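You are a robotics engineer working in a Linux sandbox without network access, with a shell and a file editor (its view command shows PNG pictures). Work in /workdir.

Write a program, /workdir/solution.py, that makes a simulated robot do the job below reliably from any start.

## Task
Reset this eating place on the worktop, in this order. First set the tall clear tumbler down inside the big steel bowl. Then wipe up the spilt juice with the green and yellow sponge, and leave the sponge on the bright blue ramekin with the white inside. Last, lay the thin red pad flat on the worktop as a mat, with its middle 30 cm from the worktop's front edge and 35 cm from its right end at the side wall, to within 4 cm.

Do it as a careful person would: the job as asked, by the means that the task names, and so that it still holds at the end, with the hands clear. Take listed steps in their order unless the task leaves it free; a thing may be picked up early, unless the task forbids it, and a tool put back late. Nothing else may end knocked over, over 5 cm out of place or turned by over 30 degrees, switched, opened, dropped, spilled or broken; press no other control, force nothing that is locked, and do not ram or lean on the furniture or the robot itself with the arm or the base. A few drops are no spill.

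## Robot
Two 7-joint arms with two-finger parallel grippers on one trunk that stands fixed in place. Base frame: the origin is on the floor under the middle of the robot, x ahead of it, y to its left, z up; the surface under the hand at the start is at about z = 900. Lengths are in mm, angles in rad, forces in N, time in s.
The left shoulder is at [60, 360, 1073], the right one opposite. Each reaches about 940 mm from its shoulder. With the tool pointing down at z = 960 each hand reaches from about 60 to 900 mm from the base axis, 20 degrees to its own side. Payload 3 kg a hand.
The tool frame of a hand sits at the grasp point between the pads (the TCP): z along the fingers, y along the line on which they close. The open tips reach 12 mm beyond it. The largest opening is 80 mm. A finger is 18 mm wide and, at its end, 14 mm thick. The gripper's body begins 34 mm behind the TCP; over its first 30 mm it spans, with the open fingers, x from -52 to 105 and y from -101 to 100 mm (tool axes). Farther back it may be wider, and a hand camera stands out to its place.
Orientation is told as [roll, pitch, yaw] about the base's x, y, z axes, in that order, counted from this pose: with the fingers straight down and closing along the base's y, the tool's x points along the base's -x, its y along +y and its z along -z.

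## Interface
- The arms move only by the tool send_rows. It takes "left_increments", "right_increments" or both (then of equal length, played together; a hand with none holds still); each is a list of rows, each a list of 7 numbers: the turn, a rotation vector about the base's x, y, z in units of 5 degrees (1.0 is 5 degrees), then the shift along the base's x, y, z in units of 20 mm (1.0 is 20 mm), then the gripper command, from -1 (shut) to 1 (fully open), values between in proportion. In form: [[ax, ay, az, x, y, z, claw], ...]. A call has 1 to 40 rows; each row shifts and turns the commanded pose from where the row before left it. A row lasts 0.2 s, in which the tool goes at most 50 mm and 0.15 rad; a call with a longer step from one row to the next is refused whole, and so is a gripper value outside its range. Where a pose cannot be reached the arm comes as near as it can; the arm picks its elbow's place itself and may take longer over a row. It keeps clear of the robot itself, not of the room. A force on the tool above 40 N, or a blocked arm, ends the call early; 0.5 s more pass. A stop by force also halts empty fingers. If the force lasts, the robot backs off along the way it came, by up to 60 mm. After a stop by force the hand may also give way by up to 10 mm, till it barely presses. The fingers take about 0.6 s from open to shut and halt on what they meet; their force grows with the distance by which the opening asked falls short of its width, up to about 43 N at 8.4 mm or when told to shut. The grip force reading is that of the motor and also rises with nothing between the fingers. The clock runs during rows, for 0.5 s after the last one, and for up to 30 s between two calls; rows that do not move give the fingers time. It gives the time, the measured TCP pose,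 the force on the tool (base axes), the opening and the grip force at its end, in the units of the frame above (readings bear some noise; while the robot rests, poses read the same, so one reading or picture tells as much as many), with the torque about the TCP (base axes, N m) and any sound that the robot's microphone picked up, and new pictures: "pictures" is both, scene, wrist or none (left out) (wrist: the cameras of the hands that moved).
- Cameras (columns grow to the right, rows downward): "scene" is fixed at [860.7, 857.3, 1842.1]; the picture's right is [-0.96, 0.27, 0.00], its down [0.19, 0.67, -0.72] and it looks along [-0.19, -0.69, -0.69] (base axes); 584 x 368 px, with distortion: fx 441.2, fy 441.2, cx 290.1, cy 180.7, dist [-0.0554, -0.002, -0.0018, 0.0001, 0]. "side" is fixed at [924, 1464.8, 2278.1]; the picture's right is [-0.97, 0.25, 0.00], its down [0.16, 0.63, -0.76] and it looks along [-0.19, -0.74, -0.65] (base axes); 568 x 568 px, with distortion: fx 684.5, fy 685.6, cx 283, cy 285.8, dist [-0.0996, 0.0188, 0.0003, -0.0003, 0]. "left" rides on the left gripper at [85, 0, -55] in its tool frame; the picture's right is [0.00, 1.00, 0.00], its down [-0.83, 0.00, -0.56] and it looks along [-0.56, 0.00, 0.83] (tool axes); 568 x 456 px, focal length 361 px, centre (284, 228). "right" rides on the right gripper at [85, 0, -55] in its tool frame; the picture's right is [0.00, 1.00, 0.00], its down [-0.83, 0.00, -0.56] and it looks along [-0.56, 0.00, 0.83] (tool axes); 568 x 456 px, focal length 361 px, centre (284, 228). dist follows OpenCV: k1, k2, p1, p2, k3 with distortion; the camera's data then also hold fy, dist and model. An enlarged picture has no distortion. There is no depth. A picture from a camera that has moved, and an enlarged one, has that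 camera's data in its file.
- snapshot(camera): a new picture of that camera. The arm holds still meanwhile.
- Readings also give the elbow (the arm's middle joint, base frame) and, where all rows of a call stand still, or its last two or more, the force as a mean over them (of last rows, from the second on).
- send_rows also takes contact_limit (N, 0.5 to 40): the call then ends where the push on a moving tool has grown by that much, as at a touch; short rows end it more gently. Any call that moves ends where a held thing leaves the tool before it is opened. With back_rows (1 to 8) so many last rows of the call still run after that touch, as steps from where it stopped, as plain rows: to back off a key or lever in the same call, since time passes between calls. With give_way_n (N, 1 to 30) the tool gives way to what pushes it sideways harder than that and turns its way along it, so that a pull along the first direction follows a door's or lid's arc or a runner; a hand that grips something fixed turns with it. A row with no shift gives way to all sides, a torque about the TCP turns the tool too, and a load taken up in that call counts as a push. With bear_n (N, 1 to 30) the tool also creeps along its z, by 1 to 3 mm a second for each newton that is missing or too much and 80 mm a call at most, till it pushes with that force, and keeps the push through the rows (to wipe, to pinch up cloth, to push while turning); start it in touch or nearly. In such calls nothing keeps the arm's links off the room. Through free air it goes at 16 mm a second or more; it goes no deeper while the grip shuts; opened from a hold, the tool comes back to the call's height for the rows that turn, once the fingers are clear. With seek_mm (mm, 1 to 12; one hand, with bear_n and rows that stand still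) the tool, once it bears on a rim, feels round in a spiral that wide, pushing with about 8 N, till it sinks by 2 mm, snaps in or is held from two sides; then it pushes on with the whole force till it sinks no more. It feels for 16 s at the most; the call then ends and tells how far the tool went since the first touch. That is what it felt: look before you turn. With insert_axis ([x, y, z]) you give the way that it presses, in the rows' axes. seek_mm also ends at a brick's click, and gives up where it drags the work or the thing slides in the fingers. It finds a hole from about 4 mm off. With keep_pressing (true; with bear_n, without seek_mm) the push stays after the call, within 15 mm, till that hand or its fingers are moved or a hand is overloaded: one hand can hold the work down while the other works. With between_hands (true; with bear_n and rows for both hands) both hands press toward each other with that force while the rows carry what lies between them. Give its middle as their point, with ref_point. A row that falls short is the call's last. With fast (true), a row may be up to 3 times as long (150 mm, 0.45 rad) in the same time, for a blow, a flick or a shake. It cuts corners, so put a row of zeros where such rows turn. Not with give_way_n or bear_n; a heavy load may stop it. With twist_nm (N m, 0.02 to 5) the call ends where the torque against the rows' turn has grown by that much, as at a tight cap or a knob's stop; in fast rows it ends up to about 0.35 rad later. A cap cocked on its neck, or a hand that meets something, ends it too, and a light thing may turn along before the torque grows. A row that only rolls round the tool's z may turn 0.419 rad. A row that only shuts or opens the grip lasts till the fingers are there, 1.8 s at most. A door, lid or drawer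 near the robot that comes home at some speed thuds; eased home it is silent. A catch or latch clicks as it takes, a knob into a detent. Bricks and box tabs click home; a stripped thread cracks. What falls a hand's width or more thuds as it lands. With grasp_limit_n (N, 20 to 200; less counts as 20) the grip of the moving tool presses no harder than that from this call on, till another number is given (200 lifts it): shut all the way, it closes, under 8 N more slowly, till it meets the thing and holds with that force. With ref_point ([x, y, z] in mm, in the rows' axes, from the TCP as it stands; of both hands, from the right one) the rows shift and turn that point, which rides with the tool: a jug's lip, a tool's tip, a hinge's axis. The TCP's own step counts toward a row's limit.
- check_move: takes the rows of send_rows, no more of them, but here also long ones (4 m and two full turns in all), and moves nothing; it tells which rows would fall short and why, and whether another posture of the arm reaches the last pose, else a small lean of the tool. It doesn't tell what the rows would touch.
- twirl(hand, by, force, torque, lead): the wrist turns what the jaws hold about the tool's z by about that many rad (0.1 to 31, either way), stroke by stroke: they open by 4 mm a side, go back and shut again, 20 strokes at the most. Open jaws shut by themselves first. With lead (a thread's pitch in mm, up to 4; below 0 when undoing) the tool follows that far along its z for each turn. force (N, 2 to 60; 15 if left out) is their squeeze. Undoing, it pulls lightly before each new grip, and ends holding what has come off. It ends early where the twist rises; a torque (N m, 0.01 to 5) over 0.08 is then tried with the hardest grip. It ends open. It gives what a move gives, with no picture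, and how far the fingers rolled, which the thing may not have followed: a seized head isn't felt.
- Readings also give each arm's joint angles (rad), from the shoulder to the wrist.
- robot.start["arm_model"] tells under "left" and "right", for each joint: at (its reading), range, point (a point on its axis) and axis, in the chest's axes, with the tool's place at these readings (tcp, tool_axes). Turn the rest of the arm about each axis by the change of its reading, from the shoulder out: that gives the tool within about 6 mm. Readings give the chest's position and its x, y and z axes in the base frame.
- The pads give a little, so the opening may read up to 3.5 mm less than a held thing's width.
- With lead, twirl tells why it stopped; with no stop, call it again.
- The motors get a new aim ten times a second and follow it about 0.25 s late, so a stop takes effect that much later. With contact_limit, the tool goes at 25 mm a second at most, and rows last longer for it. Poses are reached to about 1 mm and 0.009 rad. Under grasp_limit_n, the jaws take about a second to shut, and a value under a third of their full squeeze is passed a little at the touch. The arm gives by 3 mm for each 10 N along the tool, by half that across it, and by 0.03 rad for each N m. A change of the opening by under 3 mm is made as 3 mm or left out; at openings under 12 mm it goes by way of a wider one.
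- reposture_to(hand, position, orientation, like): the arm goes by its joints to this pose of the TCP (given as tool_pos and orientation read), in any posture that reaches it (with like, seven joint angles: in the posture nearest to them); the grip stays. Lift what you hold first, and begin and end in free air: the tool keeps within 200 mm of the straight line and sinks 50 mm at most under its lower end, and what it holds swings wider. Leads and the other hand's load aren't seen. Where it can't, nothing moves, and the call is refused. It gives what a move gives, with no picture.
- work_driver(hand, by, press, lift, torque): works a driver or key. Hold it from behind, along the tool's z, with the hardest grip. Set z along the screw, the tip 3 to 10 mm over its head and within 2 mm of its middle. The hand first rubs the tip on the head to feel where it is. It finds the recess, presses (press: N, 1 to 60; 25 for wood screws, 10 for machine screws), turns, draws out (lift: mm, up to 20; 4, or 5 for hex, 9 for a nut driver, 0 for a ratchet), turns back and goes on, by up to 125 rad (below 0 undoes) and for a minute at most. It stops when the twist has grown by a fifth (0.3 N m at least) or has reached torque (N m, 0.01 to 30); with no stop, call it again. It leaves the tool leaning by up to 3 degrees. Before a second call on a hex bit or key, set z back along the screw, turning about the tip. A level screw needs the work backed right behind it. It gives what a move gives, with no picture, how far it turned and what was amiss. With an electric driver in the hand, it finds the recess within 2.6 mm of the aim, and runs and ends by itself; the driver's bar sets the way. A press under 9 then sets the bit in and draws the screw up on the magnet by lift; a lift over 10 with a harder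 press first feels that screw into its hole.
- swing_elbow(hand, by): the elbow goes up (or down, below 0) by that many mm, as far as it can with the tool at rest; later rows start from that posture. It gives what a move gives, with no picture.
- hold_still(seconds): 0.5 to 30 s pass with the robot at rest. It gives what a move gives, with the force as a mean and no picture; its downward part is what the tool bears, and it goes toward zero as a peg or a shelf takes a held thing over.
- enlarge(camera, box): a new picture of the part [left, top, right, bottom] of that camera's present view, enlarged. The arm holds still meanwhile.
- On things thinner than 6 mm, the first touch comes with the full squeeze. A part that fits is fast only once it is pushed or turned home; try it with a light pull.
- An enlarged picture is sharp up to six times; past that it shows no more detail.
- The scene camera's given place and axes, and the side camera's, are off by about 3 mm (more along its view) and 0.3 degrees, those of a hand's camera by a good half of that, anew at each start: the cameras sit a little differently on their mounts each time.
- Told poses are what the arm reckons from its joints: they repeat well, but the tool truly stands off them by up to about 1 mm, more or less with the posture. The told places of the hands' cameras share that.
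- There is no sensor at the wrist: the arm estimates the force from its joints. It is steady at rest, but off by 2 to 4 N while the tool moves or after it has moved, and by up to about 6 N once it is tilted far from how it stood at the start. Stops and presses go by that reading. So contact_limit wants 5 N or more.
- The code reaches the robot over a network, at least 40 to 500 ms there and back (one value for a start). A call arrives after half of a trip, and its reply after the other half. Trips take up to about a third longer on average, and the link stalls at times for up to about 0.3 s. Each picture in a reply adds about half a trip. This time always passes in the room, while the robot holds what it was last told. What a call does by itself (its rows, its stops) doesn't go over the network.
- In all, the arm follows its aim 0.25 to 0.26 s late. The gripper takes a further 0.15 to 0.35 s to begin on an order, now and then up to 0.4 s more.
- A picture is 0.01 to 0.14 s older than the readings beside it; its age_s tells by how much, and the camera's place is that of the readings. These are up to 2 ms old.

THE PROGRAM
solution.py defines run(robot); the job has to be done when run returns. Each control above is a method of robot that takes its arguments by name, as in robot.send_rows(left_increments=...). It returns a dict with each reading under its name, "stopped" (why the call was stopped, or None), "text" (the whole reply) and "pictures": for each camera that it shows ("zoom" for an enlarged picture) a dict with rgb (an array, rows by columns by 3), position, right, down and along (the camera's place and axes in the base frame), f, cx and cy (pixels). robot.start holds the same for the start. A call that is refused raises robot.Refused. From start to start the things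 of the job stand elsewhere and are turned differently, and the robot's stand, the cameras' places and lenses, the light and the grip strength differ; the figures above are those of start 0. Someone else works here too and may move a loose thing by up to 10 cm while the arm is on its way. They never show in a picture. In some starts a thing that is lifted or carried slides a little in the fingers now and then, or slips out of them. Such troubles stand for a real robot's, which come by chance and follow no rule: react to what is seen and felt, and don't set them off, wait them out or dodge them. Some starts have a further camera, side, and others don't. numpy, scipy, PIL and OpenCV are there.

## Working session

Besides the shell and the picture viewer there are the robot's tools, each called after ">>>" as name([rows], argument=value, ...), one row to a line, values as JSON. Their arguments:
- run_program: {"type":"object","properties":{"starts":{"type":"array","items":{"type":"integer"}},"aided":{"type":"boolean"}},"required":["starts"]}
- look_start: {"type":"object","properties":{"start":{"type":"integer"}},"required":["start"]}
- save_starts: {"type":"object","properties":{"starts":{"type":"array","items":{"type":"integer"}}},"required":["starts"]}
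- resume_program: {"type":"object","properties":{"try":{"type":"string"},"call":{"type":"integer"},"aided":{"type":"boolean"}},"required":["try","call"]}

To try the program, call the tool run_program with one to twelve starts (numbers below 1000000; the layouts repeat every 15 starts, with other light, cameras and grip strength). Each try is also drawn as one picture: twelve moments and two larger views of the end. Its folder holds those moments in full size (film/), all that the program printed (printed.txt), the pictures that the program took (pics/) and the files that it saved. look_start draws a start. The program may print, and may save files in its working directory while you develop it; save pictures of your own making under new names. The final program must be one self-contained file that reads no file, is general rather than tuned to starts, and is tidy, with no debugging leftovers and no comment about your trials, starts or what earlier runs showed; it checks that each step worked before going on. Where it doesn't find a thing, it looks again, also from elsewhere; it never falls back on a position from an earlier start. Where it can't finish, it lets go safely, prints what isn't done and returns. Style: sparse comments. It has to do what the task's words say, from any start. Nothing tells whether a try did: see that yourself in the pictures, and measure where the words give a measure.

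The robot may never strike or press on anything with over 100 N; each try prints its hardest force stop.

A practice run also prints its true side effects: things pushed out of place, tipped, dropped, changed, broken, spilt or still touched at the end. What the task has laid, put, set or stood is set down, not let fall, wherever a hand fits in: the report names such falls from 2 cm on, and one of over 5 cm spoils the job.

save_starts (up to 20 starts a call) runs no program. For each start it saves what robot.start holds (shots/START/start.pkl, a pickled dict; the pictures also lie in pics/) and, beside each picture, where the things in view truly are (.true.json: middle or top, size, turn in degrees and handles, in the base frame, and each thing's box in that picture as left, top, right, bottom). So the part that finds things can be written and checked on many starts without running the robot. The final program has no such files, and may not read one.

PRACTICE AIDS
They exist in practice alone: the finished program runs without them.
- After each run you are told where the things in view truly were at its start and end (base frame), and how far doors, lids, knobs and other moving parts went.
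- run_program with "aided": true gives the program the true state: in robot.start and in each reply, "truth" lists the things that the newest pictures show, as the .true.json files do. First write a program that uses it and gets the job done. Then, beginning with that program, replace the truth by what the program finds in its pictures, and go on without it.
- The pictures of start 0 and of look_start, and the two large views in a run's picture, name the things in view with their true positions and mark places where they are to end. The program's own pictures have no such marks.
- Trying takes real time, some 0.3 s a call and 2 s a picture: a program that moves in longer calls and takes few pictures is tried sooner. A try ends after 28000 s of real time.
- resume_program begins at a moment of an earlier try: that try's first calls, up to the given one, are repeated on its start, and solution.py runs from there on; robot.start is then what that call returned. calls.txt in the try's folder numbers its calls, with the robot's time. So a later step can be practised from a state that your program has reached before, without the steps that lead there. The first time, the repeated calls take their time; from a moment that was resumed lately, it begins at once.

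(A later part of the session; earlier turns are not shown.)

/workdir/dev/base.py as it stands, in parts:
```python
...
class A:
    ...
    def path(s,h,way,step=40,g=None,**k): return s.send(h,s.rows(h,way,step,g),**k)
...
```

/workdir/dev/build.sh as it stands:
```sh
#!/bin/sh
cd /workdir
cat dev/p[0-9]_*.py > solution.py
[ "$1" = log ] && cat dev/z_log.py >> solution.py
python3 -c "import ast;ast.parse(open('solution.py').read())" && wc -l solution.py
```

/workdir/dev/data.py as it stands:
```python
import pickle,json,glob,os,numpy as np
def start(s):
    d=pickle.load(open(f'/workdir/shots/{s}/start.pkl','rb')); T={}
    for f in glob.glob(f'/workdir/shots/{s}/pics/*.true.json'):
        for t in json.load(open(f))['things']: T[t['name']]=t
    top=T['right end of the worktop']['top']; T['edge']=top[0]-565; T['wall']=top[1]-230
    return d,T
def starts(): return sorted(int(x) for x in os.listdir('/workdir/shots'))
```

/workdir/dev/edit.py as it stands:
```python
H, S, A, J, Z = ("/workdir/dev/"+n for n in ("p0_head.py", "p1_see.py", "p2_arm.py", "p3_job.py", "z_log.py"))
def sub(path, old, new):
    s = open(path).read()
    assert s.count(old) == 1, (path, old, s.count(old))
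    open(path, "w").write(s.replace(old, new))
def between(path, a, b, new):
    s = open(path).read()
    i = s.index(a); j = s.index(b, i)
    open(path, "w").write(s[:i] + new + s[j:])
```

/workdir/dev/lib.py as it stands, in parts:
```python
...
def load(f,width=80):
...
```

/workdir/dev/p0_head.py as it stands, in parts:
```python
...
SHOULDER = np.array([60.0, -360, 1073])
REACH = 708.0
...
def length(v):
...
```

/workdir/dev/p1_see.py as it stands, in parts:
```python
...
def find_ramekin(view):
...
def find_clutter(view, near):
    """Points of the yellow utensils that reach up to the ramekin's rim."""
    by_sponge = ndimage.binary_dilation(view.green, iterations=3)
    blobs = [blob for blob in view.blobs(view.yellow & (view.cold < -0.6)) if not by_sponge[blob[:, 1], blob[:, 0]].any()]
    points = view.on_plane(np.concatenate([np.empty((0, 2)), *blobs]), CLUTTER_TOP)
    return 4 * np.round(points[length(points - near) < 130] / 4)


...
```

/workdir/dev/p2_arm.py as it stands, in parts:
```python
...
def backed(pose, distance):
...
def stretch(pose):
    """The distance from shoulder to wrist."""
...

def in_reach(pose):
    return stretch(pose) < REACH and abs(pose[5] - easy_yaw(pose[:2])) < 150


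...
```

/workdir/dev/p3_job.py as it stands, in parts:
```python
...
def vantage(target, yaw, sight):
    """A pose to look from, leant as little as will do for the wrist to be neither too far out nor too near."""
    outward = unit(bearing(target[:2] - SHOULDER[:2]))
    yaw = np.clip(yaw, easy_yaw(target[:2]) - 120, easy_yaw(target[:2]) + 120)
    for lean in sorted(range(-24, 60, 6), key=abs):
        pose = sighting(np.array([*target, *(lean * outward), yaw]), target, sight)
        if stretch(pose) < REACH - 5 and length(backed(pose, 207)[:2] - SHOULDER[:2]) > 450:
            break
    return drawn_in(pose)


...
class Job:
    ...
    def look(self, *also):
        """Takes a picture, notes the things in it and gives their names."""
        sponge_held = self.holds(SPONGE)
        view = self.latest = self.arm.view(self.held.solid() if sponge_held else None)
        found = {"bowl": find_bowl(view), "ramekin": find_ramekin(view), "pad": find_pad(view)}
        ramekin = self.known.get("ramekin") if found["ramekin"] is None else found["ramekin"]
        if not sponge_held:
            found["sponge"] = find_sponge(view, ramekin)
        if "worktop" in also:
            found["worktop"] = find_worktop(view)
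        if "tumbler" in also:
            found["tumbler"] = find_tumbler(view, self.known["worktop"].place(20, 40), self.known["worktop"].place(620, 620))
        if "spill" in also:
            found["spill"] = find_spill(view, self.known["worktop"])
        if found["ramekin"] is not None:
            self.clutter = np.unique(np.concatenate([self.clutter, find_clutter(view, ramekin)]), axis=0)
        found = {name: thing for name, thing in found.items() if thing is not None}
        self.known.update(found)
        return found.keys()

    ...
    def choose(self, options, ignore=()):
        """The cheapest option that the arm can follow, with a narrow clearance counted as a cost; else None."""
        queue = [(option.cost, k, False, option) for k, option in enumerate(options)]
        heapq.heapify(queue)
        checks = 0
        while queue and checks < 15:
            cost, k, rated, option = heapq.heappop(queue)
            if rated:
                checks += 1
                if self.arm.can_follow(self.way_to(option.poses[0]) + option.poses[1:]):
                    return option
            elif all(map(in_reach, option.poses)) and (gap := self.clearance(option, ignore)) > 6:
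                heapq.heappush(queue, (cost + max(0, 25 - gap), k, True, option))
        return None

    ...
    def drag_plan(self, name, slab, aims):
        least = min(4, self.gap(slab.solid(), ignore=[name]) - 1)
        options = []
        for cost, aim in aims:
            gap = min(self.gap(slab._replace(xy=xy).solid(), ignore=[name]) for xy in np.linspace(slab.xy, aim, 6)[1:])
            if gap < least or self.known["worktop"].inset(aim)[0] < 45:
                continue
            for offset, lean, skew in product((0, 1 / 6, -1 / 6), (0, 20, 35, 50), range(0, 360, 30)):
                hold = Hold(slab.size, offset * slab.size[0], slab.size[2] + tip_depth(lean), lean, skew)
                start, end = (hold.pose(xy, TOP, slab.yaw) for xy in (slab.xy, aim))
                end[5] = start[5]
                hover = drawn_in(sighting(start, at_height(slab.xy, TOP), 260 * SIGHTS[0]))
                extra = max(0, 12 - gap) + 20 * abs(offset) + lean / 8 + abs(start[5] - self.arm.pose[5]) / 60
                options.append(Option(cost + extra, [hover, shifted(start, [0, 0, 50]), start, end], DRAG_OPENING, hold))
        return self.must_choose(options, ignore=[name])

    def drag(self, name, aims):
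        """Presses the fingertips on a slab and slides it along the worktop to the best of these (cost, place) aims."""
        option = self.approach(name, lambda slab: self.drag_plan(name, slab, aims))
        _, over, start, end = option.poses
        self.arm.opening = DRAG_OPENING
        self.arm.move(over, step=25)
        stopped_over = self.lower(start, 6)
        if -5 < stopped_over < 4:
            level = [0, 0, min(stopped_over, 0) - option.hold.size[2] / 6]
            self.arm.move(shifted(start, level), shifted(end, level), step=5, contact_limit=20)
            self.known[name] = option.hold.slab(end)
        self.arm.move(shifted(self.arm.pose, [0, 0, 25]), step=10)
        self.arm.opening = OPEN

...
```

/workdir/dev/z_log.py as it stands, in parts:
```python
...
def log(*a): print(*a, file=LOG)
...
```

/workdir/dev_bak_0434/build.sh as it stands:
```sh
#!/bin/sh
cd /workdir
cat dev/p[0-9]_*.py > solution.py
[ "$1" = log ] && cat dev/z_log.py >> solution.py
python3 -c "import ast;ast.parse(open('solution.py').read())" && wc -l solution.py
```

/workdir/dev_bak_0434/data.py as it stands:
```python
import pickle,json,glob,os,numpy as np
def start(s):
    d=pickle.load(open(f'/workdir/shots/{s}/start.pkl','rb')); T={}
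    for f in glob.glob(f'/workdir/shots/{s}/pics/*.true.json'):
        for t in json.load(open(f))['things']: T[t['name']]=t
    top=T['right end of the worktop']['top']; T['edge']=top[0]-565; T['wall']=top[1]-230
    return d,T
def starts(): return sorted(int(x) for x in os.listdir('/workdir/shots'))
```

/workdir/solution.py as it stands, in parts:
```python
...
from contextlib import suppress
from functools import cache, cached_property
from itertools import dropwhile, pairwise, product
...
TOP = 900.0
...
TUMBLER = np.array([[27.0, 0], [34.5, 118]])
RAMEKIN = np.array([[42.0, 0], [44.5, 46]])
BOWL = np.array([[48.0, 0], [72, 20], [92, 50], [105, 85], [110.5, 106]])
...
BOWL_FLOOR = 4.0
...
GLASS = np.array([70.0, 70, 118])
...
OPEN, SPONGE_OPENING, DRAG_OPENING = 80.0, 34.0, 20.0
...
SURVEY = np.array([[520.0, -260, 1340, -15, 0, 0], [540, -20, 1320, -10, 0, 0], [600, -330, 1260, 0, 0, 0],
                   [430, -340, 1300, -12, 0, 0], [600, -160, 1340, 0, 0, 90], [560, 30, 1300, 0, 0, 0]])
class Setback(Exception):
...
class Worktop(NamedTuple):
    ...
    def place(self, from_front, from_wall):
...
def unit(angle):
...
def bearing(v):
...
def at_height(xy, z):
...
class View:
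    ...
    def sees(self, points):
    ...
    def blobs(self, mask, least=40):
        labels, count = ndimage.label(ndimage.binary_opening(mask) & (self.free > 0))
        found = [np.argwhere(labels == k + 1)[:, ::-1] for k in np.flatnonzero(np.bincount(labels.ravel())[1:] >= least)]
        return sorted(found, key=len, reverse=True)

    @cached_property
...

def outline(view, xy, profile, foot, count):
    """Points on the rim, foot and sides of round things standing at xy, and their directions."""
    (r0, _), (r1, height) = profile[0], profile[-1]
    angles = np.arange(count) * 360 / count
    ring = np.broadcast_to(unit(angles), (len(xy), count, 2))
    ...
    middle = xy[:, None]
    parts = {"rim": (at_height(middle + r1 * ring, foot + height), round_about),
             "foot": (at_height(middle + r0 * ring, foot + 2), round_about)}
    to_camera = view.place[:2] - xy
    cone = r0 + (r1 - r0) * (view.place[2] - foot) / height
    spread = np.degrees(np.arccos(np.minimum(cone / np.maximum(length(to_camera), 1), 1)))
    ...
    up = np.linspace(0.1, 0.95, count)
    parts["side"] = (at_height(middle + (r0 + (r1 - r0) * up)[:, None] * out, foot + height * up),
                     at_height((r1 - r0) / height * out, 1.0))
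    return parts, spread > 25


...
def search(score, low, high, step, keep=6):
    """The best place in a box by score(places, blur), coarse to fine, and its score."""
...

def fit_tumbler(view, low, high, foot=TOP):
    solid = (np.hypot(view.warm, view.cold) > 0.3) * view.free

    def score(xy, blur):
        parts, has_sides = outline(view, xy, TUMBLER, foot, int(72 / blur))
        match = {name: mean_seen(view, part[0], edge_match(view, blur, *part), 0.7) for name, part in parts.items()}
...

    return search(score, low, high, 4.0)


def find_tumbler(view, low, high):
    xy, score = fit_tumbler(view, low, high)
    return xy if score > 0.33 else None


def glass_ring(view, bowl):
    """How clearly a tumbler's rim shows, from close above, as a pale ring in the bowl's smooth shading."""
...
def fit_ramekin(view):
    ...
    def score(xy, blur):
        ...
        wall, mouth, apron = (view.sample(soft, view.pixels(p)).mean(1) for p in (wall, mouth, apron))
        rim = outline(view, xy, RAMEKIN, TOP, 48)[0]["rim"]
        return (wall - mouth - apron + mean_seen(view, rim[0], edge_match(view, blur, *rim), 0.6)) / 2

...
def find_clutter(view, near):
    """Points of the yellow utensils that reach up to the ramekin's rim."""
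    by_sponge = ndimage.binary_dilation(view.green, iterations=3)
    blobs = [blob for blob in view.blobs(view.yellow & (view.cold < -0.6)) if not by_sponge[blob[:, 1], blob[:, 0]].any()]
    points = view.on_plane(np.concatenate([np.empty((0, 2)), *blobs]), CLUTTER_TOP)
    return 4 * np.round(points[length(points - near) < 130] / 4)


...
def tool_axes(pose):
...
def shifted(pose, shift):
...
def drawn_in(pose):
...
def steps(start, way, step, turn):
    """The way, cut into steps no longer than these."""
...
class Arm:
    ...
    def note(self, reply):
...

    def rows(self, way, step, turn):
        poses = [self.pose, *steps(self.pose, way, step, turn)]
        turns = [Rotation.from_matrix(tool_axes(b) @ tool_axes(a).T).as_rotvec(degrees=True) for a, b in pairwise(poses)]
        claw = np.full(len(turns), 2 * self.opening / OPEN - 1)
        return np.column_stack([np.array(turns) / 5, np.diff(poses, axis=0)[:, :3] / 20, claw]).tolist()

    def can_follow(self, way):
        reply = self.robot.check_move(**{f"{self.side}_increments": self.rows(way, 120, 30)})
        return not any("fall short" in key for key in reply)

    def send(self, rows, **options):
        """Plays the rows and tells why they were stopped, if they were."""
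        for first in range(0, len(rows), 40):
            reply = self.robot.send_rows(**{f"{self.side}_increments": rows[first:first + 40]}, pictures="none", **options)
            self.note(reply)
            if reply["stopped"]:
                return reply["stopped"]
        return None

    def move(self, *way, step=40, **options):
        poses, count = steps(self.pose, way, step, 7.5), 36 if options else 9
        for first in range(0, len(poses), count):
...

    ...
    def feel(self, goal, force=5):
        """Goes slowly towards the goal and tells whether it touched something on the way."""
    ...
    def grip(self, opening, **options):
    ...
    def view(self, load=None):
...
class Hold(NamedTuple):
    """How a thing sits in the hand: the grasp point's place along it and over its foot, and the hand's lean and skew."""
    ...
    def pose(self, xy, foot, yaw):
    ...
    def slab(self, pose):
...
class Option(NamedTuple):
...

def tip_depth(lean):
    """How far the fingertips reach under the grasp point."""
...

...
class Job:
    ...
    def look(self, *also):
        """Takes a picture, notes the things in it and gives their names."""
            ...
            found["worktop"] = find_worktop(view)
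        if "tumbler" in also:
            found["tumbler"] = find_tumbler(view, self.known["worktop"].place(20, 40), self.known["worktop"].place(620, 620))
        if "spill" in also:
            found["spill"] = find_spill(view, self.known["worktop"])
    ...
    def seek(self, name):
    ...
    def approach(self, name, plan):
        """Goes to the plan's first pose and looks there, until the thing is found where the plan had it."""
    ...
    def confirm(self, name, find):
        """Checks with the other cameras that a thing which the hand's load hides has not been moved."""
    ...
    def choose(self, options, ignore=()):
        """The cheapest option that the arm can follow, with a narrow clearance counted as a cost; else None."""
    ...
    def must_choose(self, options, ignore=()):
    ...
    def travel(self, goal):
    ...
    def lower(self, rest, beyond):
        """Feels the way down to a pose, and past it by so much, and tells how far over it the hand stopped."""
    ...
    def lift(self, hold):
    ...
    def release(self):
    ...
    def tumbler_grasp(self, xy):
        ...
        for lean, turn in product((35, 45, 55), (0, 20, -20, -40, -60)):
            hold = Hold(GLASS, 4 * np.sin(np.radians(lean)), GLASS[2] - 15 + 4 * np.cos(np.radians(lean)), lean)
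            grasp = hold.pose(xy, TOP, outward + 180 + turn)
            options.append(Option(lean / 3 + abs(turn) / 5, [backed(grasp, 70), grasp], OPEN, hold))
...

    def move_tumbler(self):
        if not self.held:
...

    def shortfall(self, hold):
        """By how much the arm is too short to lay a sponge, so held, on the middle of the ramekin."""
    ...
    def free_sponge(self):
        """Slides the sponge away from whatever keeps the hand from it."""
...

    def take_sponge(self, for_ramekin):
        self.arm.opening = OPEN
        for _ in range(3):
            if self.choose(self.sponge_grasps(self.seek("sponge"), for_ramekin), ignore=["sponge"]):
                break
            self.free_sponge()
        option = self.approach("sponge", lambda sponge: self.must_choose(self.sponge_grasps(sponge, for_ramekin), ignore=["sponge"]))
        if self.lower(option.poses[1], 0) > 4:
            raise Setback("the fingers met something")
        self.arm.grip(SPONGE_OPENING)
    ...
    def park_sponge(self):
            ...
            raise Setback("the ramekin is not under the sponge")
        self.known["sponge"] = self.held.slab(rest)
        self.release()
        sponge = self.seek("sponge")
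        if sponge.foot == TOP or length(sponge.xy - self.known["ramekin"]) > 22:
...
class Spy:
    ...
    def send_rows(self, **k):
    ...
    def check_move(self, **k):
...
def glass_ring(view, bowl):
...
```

View /workdir/runs/025_start132/film.png

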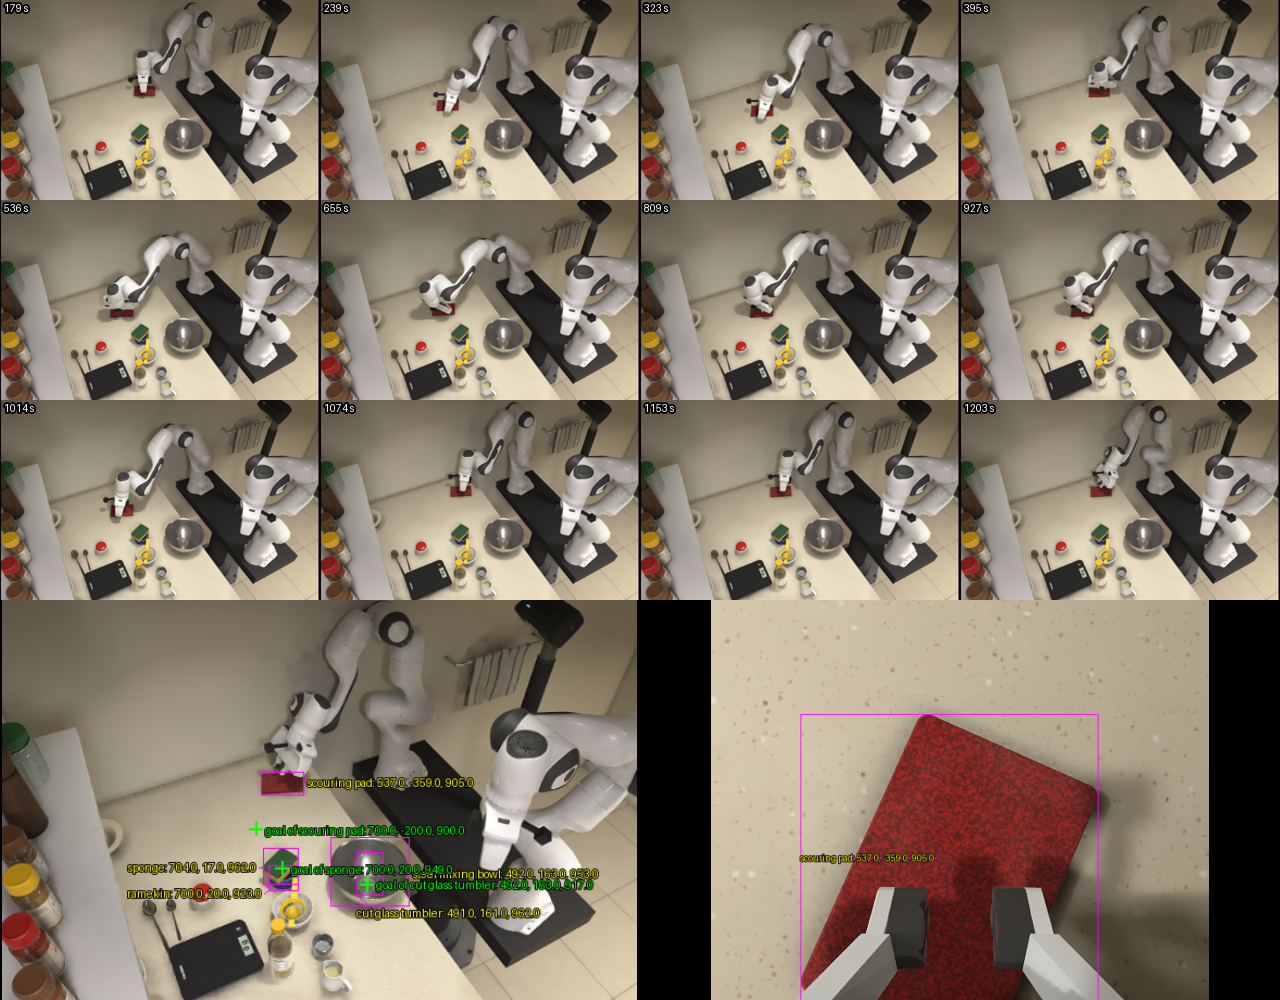

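```bash
cd /workdir; cat > /tmp/e.py <<'E'
import sys; sys.path.insert(0,'/workdir/dev')
from edit import *
sub(A, "def in_reach(pose):", '''def cramp(pose):
    """By how much the wrist is so near the shoulder that the elbow may swing out."""
    return max(0, 450 - length(backed(pose, 207)[:2] - SHOULDER[:2]))


def in_reach(pose):''')
sub(J, "if stretch(pose) < REACH - 5 and length(backed(pose, 207)[:2] - SHOULDER[:2]) > 450:", "if stretch(pose) < REACH - 5 and not cramp(pose):")
sub(J, '"""The cheapest option that the arm can follow, with a narrow clearance counted as a cost; else None."""', '"""The cheapest option that the arm can follow, or None. A narrow clearance and a cramped arm cost extra."""')
sub(J, "                heapq.heappush(queue, (cost + max(0, 25 - gap), k, True, option))", "                extra = max(0, 25 - gap) + max(map(cramp, option.poses)) / 8\n                heapq.heappush(queue, (cost + extra, k, True, option))")
sub(J, "(0, 20, 35, 50), range(0, 360, 30)):", "(12, 22, 35, 50), range(0, 360, 30)):")
sub(J, "min(stopped_over, 0) - option.hold.size[2] / 6]", "min(stopped_over, 0) - 1 - option.hold.size[2] / 8]")
E
python3 /tmp/e.py && sh dev/build.sh log; grep -v check runs/023_start144/log.txt | sed -n '/leave the sponge/,/lay the pad/p' | cut -c1-200 | head -30;  R=runs/023_start144; ls $R/*.png | tr '\n' ' '
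```

```text
1159 solution.py
== leave the sponge on the ramekin
 97 t=153.2 r rows 9 {} [664.3, -86.1, 1212.7] [ -4.   2. 150.] F [-0.6, 0.5, -2.0] w 35.9 gf 8.1 el [215.2, -287.1, 1351.0] q3 -0.061  
      truth moved sponge [625.0, -232.0, 1202.0] -> [665.0, -87.0, 1201.0] tilt None
 98 t=154.3 r rows 3 {} [675.1, -45.0, 1212.7] [ -5.   3. 150.] F [-1.1, 0.0, 0.4] w 35.9 gf 7.5 el [234.0, -267.9, 1333.0] q3 -0.04  
      truth moved sponge [665.0, -87.0, 1201.0] -> [677.0, -46.0, 1201.0] tilt None
 99 picture v17
      look ('ramekin',)  0.5s
100 t=157.3 r rows 9 {} [666.1, -57.1, 1251.8] [ -6.  -1. 107.] F [-0.1, -0.2, -2.6] w 35.9 gf 7.8 el [230.1, -267.9, 1336.0] q3 -0.11  
      truth moved sponge [677.0, -46.0, 1201.0] -> [667.0, -58.0, 1240.0] tilt None
101 t=159.7 r rows 9 {} [654.0, -68.9, 1296.8] [-3. -5. 57.] F [-1.0, 0.0, -1.7] w 35.9 gf 8.1 el [229.1, -267.0, 1337.0] q3 -0.19  
      truth moved sponge [667.0, -58.0, 1240.0] -> [654.0, -70.0, 1285.0] tilt None
102 picture v18
      look ('ramekin',) bowl[1.3 2.7] ramekin[ -4.1 -14.7] 0.5s
      choose 448 (np.float64(4.7), array([699.4, -48.3, 970.5,   0. ,   0. ,  40. ]), 80.0, None, 'gap', np.float64(26.0)) 0.1s
      choose 612 (np.float64(4.7), array([699.4, -48.3, 970.5,   0. ,   0. ,  40. ]), 80.0, None, 'gap', np.float64(26.0)) 0.1s
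105 t=163.2 r rows 9 {} [710.0, -32.0, 1132.2] [-0. -0. 40.] F [0.4, 0.3, -0.6] w 35.9 gf 8.4 el [277.2, -236.0, 1284.1] q3 -0.19  
      truth moved sponge [654.0, -69.0, 1285.0] -> [709.0, -33.0, 1121.0] tilt None
106 picture v19
      look ('ramekin',) ramekin[2.1 2.7] 0.6s
      choose 612 (np.float64(56.1), array([698.5, -30.8, 970.5,   0. ,  -0. , -40. ]), 80.0, None, 'gap', np.float64(8.7)) 0.5s
108 t=167.0 r rows 9 {} [714.6, -36.1, 1146.0] [-0. -0. -7.] F [-1.2, 0.5, 0.6] w 35.9 gf 7.9 el [282.0, -225.1, 1270.9] q3 -0.349  
      truth moved sponge [709.0, -33.0, 1121.0] -> [714.0, -37.0, 1135.0] tilt None
109 t=168.1 repo right [714.3, -36.0, 1146.2] el [286.8, -237.1, 1273.0] q3 -0.152 
110 t=170.0 r rows 6 {} [717.8, -40.8, 1132.5] [  0.  -0. -40.] F [0.3, 0.4, -2.2] w 35.9 gf 7.9 el [283.0, -235.1, 1276.0] q3 -0.227  
      truth moved sponge [713.0, -37.0, 1135.0] -> [717.0, -41.0, 1121.0] tilt None
111 t=171.0 repo right [717.8, -40.8, 1132.5] el [285.0, -241.0, 1277.1] q3 -0.127 
112 picture v20
      look ('ramekin',) ramekin[ 3.5 -0.3] 0.7s
113 t=173.7 r rows 7 {} [699.9, -34.1, 1006.0] [  0.  -0. -40.] F [1.1, 0.2, -2.3] w 35.9 gf 8.0 el [272.1, -238.0, 1288.8] q3 -0.119  
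      truth moved sponge [717.0, -41.0, 1121.0] -> [700.0, -34.0, 994.0] tilt None
runs/023_start144/film.png runs/023_start144/v01.png runs/023_start144/v02.png runs/023_start144/v03.png runs/023_start144/v04.png runs/023_start144/v05.png runs/023_start144/v06.png runs/023_start144/v07.png runs/023_start144/v08.png runs/023_start144/v09.png runs/023_start144/v10.png runs/023_start144/v11l.png runs/023_start144/v11s.png runs/023_start144/v12.png runs/023_start144/v13.png runs/023_start144/v14.png runs/023_start144/v15.png runs/023_start144/v16.png runs/023_start144/v17.png runs/023_start144/v18.png runs/023_start144/v19.png runs/023_start144/v20.png runs/023_start144/v21l.png runs/023_start144/v21s.png runs/023_start144/v22.png runs/023_start144/v23.png runs/023_start144/v24.png runs/023_start144/v25.png runs/023_start144/v26.png runs/023_start144/v27.png runs/023_start144/v28.png runs/023_start144/v29.png 
```

```bash
cd /workdir; R=runs/023_start144; python3 dev/sheet.py /tmp/s.png 3 0.9 $R/v17.png $R/v18.png $R/v19.png $R/v20.png $R/v21l.png $R/v22.png; cat > /tmp/t.py <<'E'
import sys,glob,re; sys.path.insert(0,'/workdir/dev')
from lib import *
for f in sorted(glob.glob('/workdir/runs/023_start144/v??.pkl')):
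    v,d=load(f)
    xy=find_ramekin(v)
    if xy is not None:
        c=find_clutter(v,xy); u=np.unique(c,axis=0)
        print(f[-7:],xy,len(u),u[np.argsort(length(u-[700,-30]))[:4]].tolist())
E
python3 /tmp/t.py
```

```text
v01.pkl [700.6 -30.9] 153 [[692.0, 8.0], [688.0, 8.0], [696.0, 12.0], [692.0, 12.0]]
v02.pkl [700.7 -30.9] 150 [[696.0, 12.0], [692.0, 12.0], [688.0, 12.0], [684.0, 12.0]]
v03.pkl [703.7 -29.1] 150 [[696.0, 16.0], [692.0, 16.0], [688.0, 16.0], [684.0, 16.0]]
v15.pkl [699.7 -32.2] 0 []
v16.pkl [699.4 -32.2] 0 []
v18.pkl [695.9 -44.7] 218 [[692.0, 12.0], [700.0, 16.0], [696.0, 16.0], [692.0, 16.0]]
v19.pkl [702.1 -27.3] 95 [[720.0, -16.0], [724.0, -20.0], [720.0, -12.0], [716.0, -8.0]]
v20.pkl [703.5 -30.3] 127 [[696.0, 12.0], [692.0, 12.0], [696.0, 16.0], [692.0, 16.0]]
```

View /tmp/s.png

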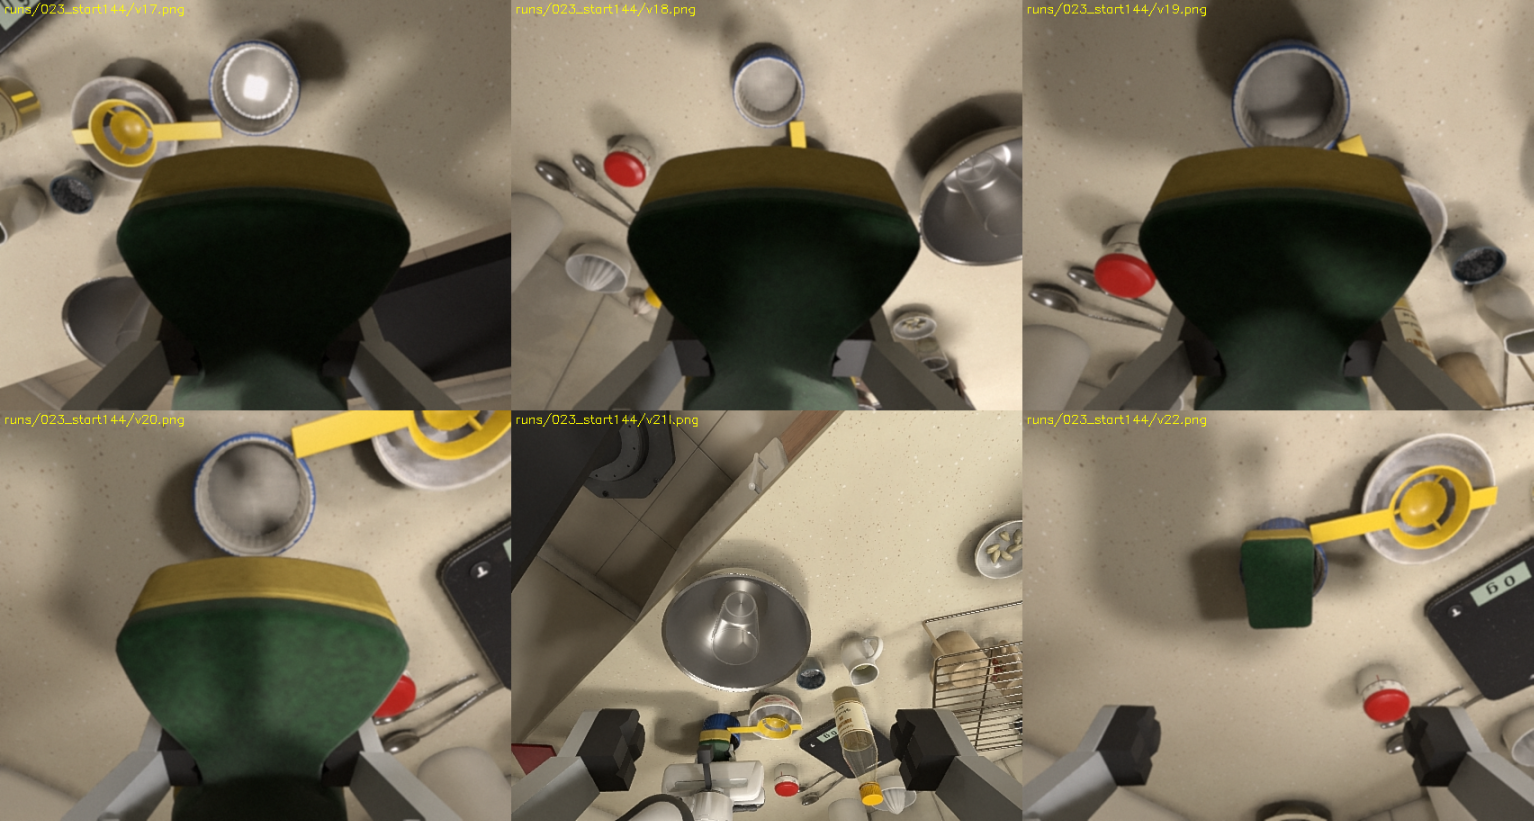

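```bash
cd /workdir; cat > /tmp/e.py <<'E'
import sys; sys.path.insert(0,'/workdir/dev')
from edit import *
sub(J, '        if found["ramekin"] is not None:\n', '        if found["ramekin"] is not None and not self.held:\n')
sub(S, "length(points - near) < 130]", "length(points - near) < 180]")
E
python3 /tmp/e.py && sh dev/build.sh log; python3 - <<'E'
import glob,re,numpy as np,collections
E=collections.defaultdict(list)
for f in sorted(glob.glob('/workdir/runs/02[0-3]_start*/log.txt')):
    L=open(f).read().split('\n')
    for i,l in enumerate(L):
        if l.strip().startswith('look'):
            for n,a,b in re.findall(r"(\w+)\[\s*([-\d.]+)\s+([-\d.]+)\s*\]",l):
                e=np.hypot(float(a),float(b)); E[n].append(e)
                if e>12: print(f[14:26],L[i-1].split()[-1],l.strip()[:110])
for n,e in E.items(): print(n,len(e),np.percentile(e,[50,90,99,100]).round(1))
E
```

```text
1159 solution.py
023_start136 v05 look ('tumbler',) tumbler[  9. -23.] 1.1s
023_start136 v16 look ('ramekin',) bowl[12.7 -6. ] ramekin[0.1 0.8] 0.7s
023_start136 v23 look ('pad',) ramekin[  1.5 -18.9] pad[-2.4 -1.6] 0.6s
023_start139 v21 look ('pad',) ramekin[  5.  -16.3] pad[ 0.6 -4.2] 0.5s
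023_start144 v18 look ('ramekin',) bowl[1.3 2.7] ramekin[ -4.1 -14.7] 0.5s
pad 302 [2.1 4.4 7.5 8.7]
sponge 274 [2.1 4.6 7.  8.9]
bowl 176 [ 3.3  7.1 10.7 14. ]
ramekin 364 [ 3.1  6.6 11.1 19. ]
tumbler 167 [ 2.4  5.2  9.  24.7]
```

```bash
cd /workdir; sh dev/build.sh; awk 'length>120{print FILENAME": "FNR": "length": "$0}' solution.py; python3 - <<'E'
import ast,re,collections
src=open('/workdir/solution.py').read(); t=ast.parse(src)
names=set()
for n in ast.walk(t):
    if isinstance(n,(ast.FunctionDef,ast.ClassDef)): names.add(n.name)
    if isinstance(n,ast.Name) and isinstance(n.ctx,ast.Store): names.add(n.id)
    if isinstance(n,ast.Attribute) and isinstance(n.ctx,ast.Store): names.add(n.attr)
    if isinstance(n,ast.alias): names.add(n.asname or n.name)
    if isinstance(n,ast.arg): names.add(n.arg)
print([n for n in names if len(re.findall(r'\b'+n+r'\b',src))<2])
E
python3 -m pyflakes solution.py 2>&1 | head -3
```

```text
1058 solution.py
solution.py: 156: 121:         found = [np.argwhere(labels == k + 1)[:, ::-1] for k in np.flatnonzero(np.bincount(labels.ravel())[1:] >= least)]
solution.py: 317: 122:     blobs = [blob for blob in view.blobs(view.yellow & (view.cold < -0.6)) if not by_sponge[blob[:, 1], blob[:, 0]].any()]
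solution.py: 351: 123:     whole = largest.sum() > 150 and view.sees(at_height(places[ndimage.binary_dilation(largest, iterations=3)], TOP)).all()
solution.py: 500: 121:         turns = [Rotation.from_matrix(tool_axes(b) @ tool_axes(a).T).as_rotvec(degrees=True) for a, b in pairwise(poses)]
solution.py: 511: 123:             reply = self.robot.send_rows(**{f"{self.side}_increments": rows[first:first + 40]}, pictures="none", **options)
solution.py: 557: 121:     """How a thing sits in the hand: the grasp point's place along it and over its foot, and the hand's lean and skew."""
solution.py: 662: 125:             found["tumbler"] = find_tumbler(view, self.known["worktop"].place(20, 40), self.known["worktop"].place(620, 620))
solution.py: 730: 132:         places = np.concatenate([np.linspace(a[:3], b[:3], int(length(b[:3] - a[:3]) / 22) + 2) for a, b in pairwise(option.poses)])
solution.py: 830: 121:                 options.append(Option(cost + extra, [hover, shifted(start, [0, 0, 50]), start, end], DRAG_OPENING, hold))
solution.py: 939: 133:         option = self.approach("sponge", lambda sponge: self.must_choose(self.sponge_grasps(sponge, for_ramekin), ignore=["sponge"]))
['run']
python3.13: No module named pyflakes
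```

```bash
cd /workdir; cat > /tmp/e.py <<'E'
import sys; sys.path.insert(0,'/workdir/dev')
from edit import *
sub(S, '''        labels, count = ndimage.label(ndimage.binary_opening(mask) & (self.free > 0))
        found = [np.argwhere(labels == k + 1)[:, ::-1] for k in np.flatnonzero(np.bincount(labels.ravel())[1:] >= least)]
        return sorted(found, key=len, reverse=True)
''', '''        labels = ndimage.label(ndimage.binary_opening(mask) & (self.free > 0))[0]
        large = 1 + np.flatnonzero(np.bincount(labels.ravel())[1:] >= least)
        return sorted((np.argwhere(labels == k)[:, ::-1] for k in large), key=len, reverse=True)
''')
sub(S, '''    by_sponge = ndimage.binary_dilation(view.green, iterations=3)
    blobs = [blob for blob in view.blobs(view.yellow & (view.cold < -0.6)) if not by_sponge[blob[:, 1], blob[:, 0]].any()]
''', '''    by_sponge = ndimage.binary_dilation(view.green, iterations=3)
    blobs = view.blobs(view.yellow & (view.cold < -0.6))
    blobs = [blob for blob in blobs if not by_sponge[blob[:, 1], blob[:, 0]].any()]
''')
sub(S, '''    whole = largest.sum() > 150 and view.sees(at_height(places[ndimage.binary_dilation(largest, iterations=3)], TOP)).all()
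    return places[largest] if whole else None
''', '''    with_margin = at_height(places[ndimage.binary_dilation(largest, iterations=3)], TOP)
    return places[largest] if largest.sum() > 150 and view.sees(with_margin).all() else None
''')
between(A, "    def rows(self, way, step, turn):", "    def move(self", '''    def rows(self, way, step, turn):
        poses = [self.pose, *steps(self.pose, way, step, turn)]
        turns = Rotation.from_matrix([tool_axes(b) @ tool_axes(a).T for a, b in pairwise(poses)])
        claw = np.full(len(turns), 2 * self.opening / OPEN - 1)
        return np.column_stack([turns.as_rotvec(degrees=True) / 5, np.diff(poses, axis=0)[:, :3] / 20, claw]).tolist()

    def can_follow(self, way):
        reply = self.robot.check_move(**{f"{self.side}_increments": self.rows(way, 120, 30)})
        return not any("fall short" in key for key in reply)

    def send(self, rows, **options):
        """Plays the rows and tells why they were stopped, if they were."""
        for first in range(0, len(rows), 40):
            part = {f"{self.side}_increments": rows[first:first + 40]}
            reply = self.robot.send_rows(**part, pictures="none", **options)
            self.note(reply)
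            if reply["stopped"]:
                return reply["stopped"]
        return None

''')
sub(J, '''"""How a thing sits in the hand: the grasp point's place along it and over its foot, and the hand's lean and skew."""''',
 '''"""How a thing sits in the hand: the grasp point's place along it and over its foot, the hand's lean and skew."""''')
sub(J, '''        if "tumbler" in also:
            found["tumbler"] = find_tumbler(view, self.known["worktop"].place(20, 40), self.known["worktop"].place(620, 620))
''', '''        if "tumbler" in also:
            found["tumbler"] = find_tumbler(view, self.known["worktop"])
''')
sub(S, '''def find_tumbler(view, low, high):
    xy, score = fit_tumbler(view, low, high)
    return xy if score > 0.33 else None
''', '')
sub(S, "def fit_tumbler(view, low, high, foot=TOP):", "def find_tumbler(view, worktop):")
sub(S, "outline(view, xy, TUMBLER, foot, int(72 / blur))", "outline(view, xy, TUMBLER, int(72 / blur))")
sub(S, '''    return search(score, low, high, 4.0)


''', '''    xy, best = search(score, worktop.place(20, 40), worktop.place(620, 620), 4.0)
    return xy if best > 0.33 else None
''')
sub(S, "def outline(view, xy, profile, foot, count):", "def outline(view, xy, profile, count):")
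sub(S, "(at_height(middle + r1 * ring, foot + height), round_about)", "(at_height(middle + r1 * ring, TOP + height), round_about)")
sub(S, "(at_height(middle + r0 * ring, foot + 2), round_about)", "(at_height(middle + r0 * ring, TOP + 2), round_about)")
sub(S, "(view.place[2] - foot) / height", "(view.place[2] - TOP) / height")
sub(S, "* out, foot + height * up),", "* out, TOP + height * up),")
sub(S, "outline(view, xy, RAMEKIN, TOP, 48)", "outline(view, xy, RAMEKIN, 48)")
sub(J, '''        places = np.concatenate([np.linspace(a[:3], b[:3], int(length(b[:3] - a[:3]) / 22) + 2) for a, b in pairwise(option.poses)])
''', '''        first, *way = option.poses
        places = np.array([first, *steps(first, way, 22, 360)])[:, :3]
''')
sub(J, '''                options.append(Option(cost + extra, [hover, shifted(start, [0, 0, 50]), start, end], DRAG_OPENING, hold))
''', '''                poses = [hover, shifted(start, [0, 0, 50]), start, end]
                options.append(Option(cost + extra, poses, DRAG_OPENING, hold))
''')
between(J, "    def take_sponge(self, for_ramekin):", "        if self.lower(option.poses[1], 0) > 4:", '''    def take_sponge(self, for_ramekin):
        grasps = partial(self.sponge_grasps, for_ramekin=for_ramekin)
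        self.arm.opening = OPEN
        for _ in range(3):
            if self.choose(grasps(self.seek("sponge")), ignore=["sponge"]):
                break
            self.free_sponge()
        option = self.approach("sponge", lambda sponge: self.must_choose(grasps(sponge), ignore=["sponge"]))
''')
sub(H, "from functools import cache, cached_property", "from functools import cache, cached_property, partial")
sub(J, '''        self.known["sponge"] = self.held.slab(rest)
        self.release()
        sponge = self.seek''', '''        self.arm.move(shifted(rest, [0, 0, max(stopped_over, 2)]))
        self.known["sponge"] = self.held.slab(rest)
        self.release()
        sponge = self.seek''')
sub(J, '''def tip_depth(lean):''', '''def tumbler_hold(lean):
    up, back = 4 * unit(lean)
    return Hold(GLASS, back, GLASS[2] - 15 + up, lean)


def tip_depth(lean):''')
sub(J, '''            hold = Hold(GLASS, 4 * np.sin(np.radians(lean)), GLASS[2] - 15 + 4 * np.cos(np.radians(lean)), lean)
''', '''            hold = tumbler_hold(lean)
''')
between(J, "    def move_tumbler(self):", "    def shortfall(self", '''    def take_tumbler(self):
        self.seek("tumbler")
        option = self.approach("tumbler", self.tumbler_grasp)
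        hover, grasp = option.poses
        self.arm.move(hover, backed(grasp, 45), step=15)
        if self.arm.feel(grasp, 7) and length(self.arm.pose[:3] - grasp[:3]) > 4:
            raise Setback("the fingers met something")
        expected = self.known["tumbler"]
        if "tumbler" in self.look("tumbler") and length(self.known["tumbler"] - expected) > 12:
            self.arm.move(hover, step=15)
            raise Setback("the tumbler has been moved")
        self.arm.grip(0, grasp_limit_n=30)
        self.lift(option.hold)

    def set_in_bowl(self):
        hover, rest = self.approach("bowl", self.bowl_descent).poses
        self.known.pop("tumbler", None)
        self.arm.move(hover, shifted(rest, [0, 0, 45]), step=20)
        self.confirm("bowl", find_bowl)
        if self.lower(rest, 8) > 20:
            raise Setback("the tumbler stopped short of the bowl's floor")
        self.release()

    def stands_in_bowl(self):
        bowl = self.known["bowl"]
        holding = tumbler_hold(35).pose(bowl, TOP + BOWL_FLOOR, bearing(bowl - SHOULDER[:2]) + 180)
        self.travel(drawn_in(backed(holding, 70)))
        self.look()
        return glass_ring(self.latest, self.known["bowl"]) > 0.042

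    def move_tumbler(self):
        if not self.held and "tumbler" in self.known:
            self.take_tumbler()
        if self.held:
            self.set_in_bowl()
        if not self.stands_in_bowl():
            self.travel(SURVEY[0])
            if "tumbler" in self.look("tumbler") and length(self.known["tumbler"] - self.known["bowl"]) > BOWL[-1, 0]:
                raise Setback("the tumbler is not in the bowl")
            print("The tumbler was let go in the bowl, but is not seen to stand there.")

''')
E
python3 /tmp/e.py && sh dev/build.sh && awk 'length>120' solution.py; sed -n '/^def find_tumbler/,/^def fit_bowl/p' solution.py; sh dev/build.sh log
```

```text
1076 solution.py
def find_tumbler(view, worktop):
    solid = (np.hypot(view.warm, view.cold) > 0.3) * view.free

    def score(xy, blur):
        parts, has_sides = outline(view, xy, TUMBLER, int(72 / blur))
        match = {name: mean_seen(view, part[0], edge_match(view, blur, *part), 0.7) for name, part in parts.items()}
        side = np.where(has_sides, match["side"], match["rim"])
        coloured = view.sample(solid, view.pixels(parts["foot"][0])).mean(1)
        each = np.array([match["rim"], match["foot"], side])
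        return (each.mean(0) + each.min(0)) / 2 - coloured / 2

    xy, best = search(score, worktop.place(20, 40), worktop.place(620, 620), 4.0)
    return xy if best > 0.33 else None


def glass_ring(view, bowl):
    """How clearly a tumbler's rim shows, from close above, as a pale ring in the bowl's smooth shading."""
    radius, height = TUMBLER[-1]
    ring = unit(np.arange(0, 360, 5))
    places = grid(bowl - 24, bowl + 24, 1.0).reshape(-1, 1, 2)
    rings = (at_height(places + (radius + out) * ring, TOP + BOWL_FLOOR + height) for out in (-1.5, 2, 5.5))
    rim, near, far = (view.sample(view.light, view.pixels(points)) for points in rings)
    return np.median(rim - near - np.abs(near - far), axis=1).max()


def fit_bowl(view):
1177 solution.py
```

```bash
cd /workdir; cat > /tmp/e.py <<'E'
import sys; sys.path.insert(0,'/workdir/dev')
from edit import *
between(J, '            if "tumbler" in self.look("tumbler") and length(self.known["tumbler"] - self.known["bowl"])', "    def shortfall(self", '''            if "tumbler" not in self.look("tumbler"):
                print("The tumbler was let go over the bowl, but is not seen to stand in it.")
            elif length(self.known["tumbler"] - self.known["bowl"]) > BOWL[-1, 0]:
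                raise Setback("the tumbler is not in the bowl")

''')
E
python3 /tmp/e.py && sh dev/build.sh log
```

```text
1178 solution.py
```

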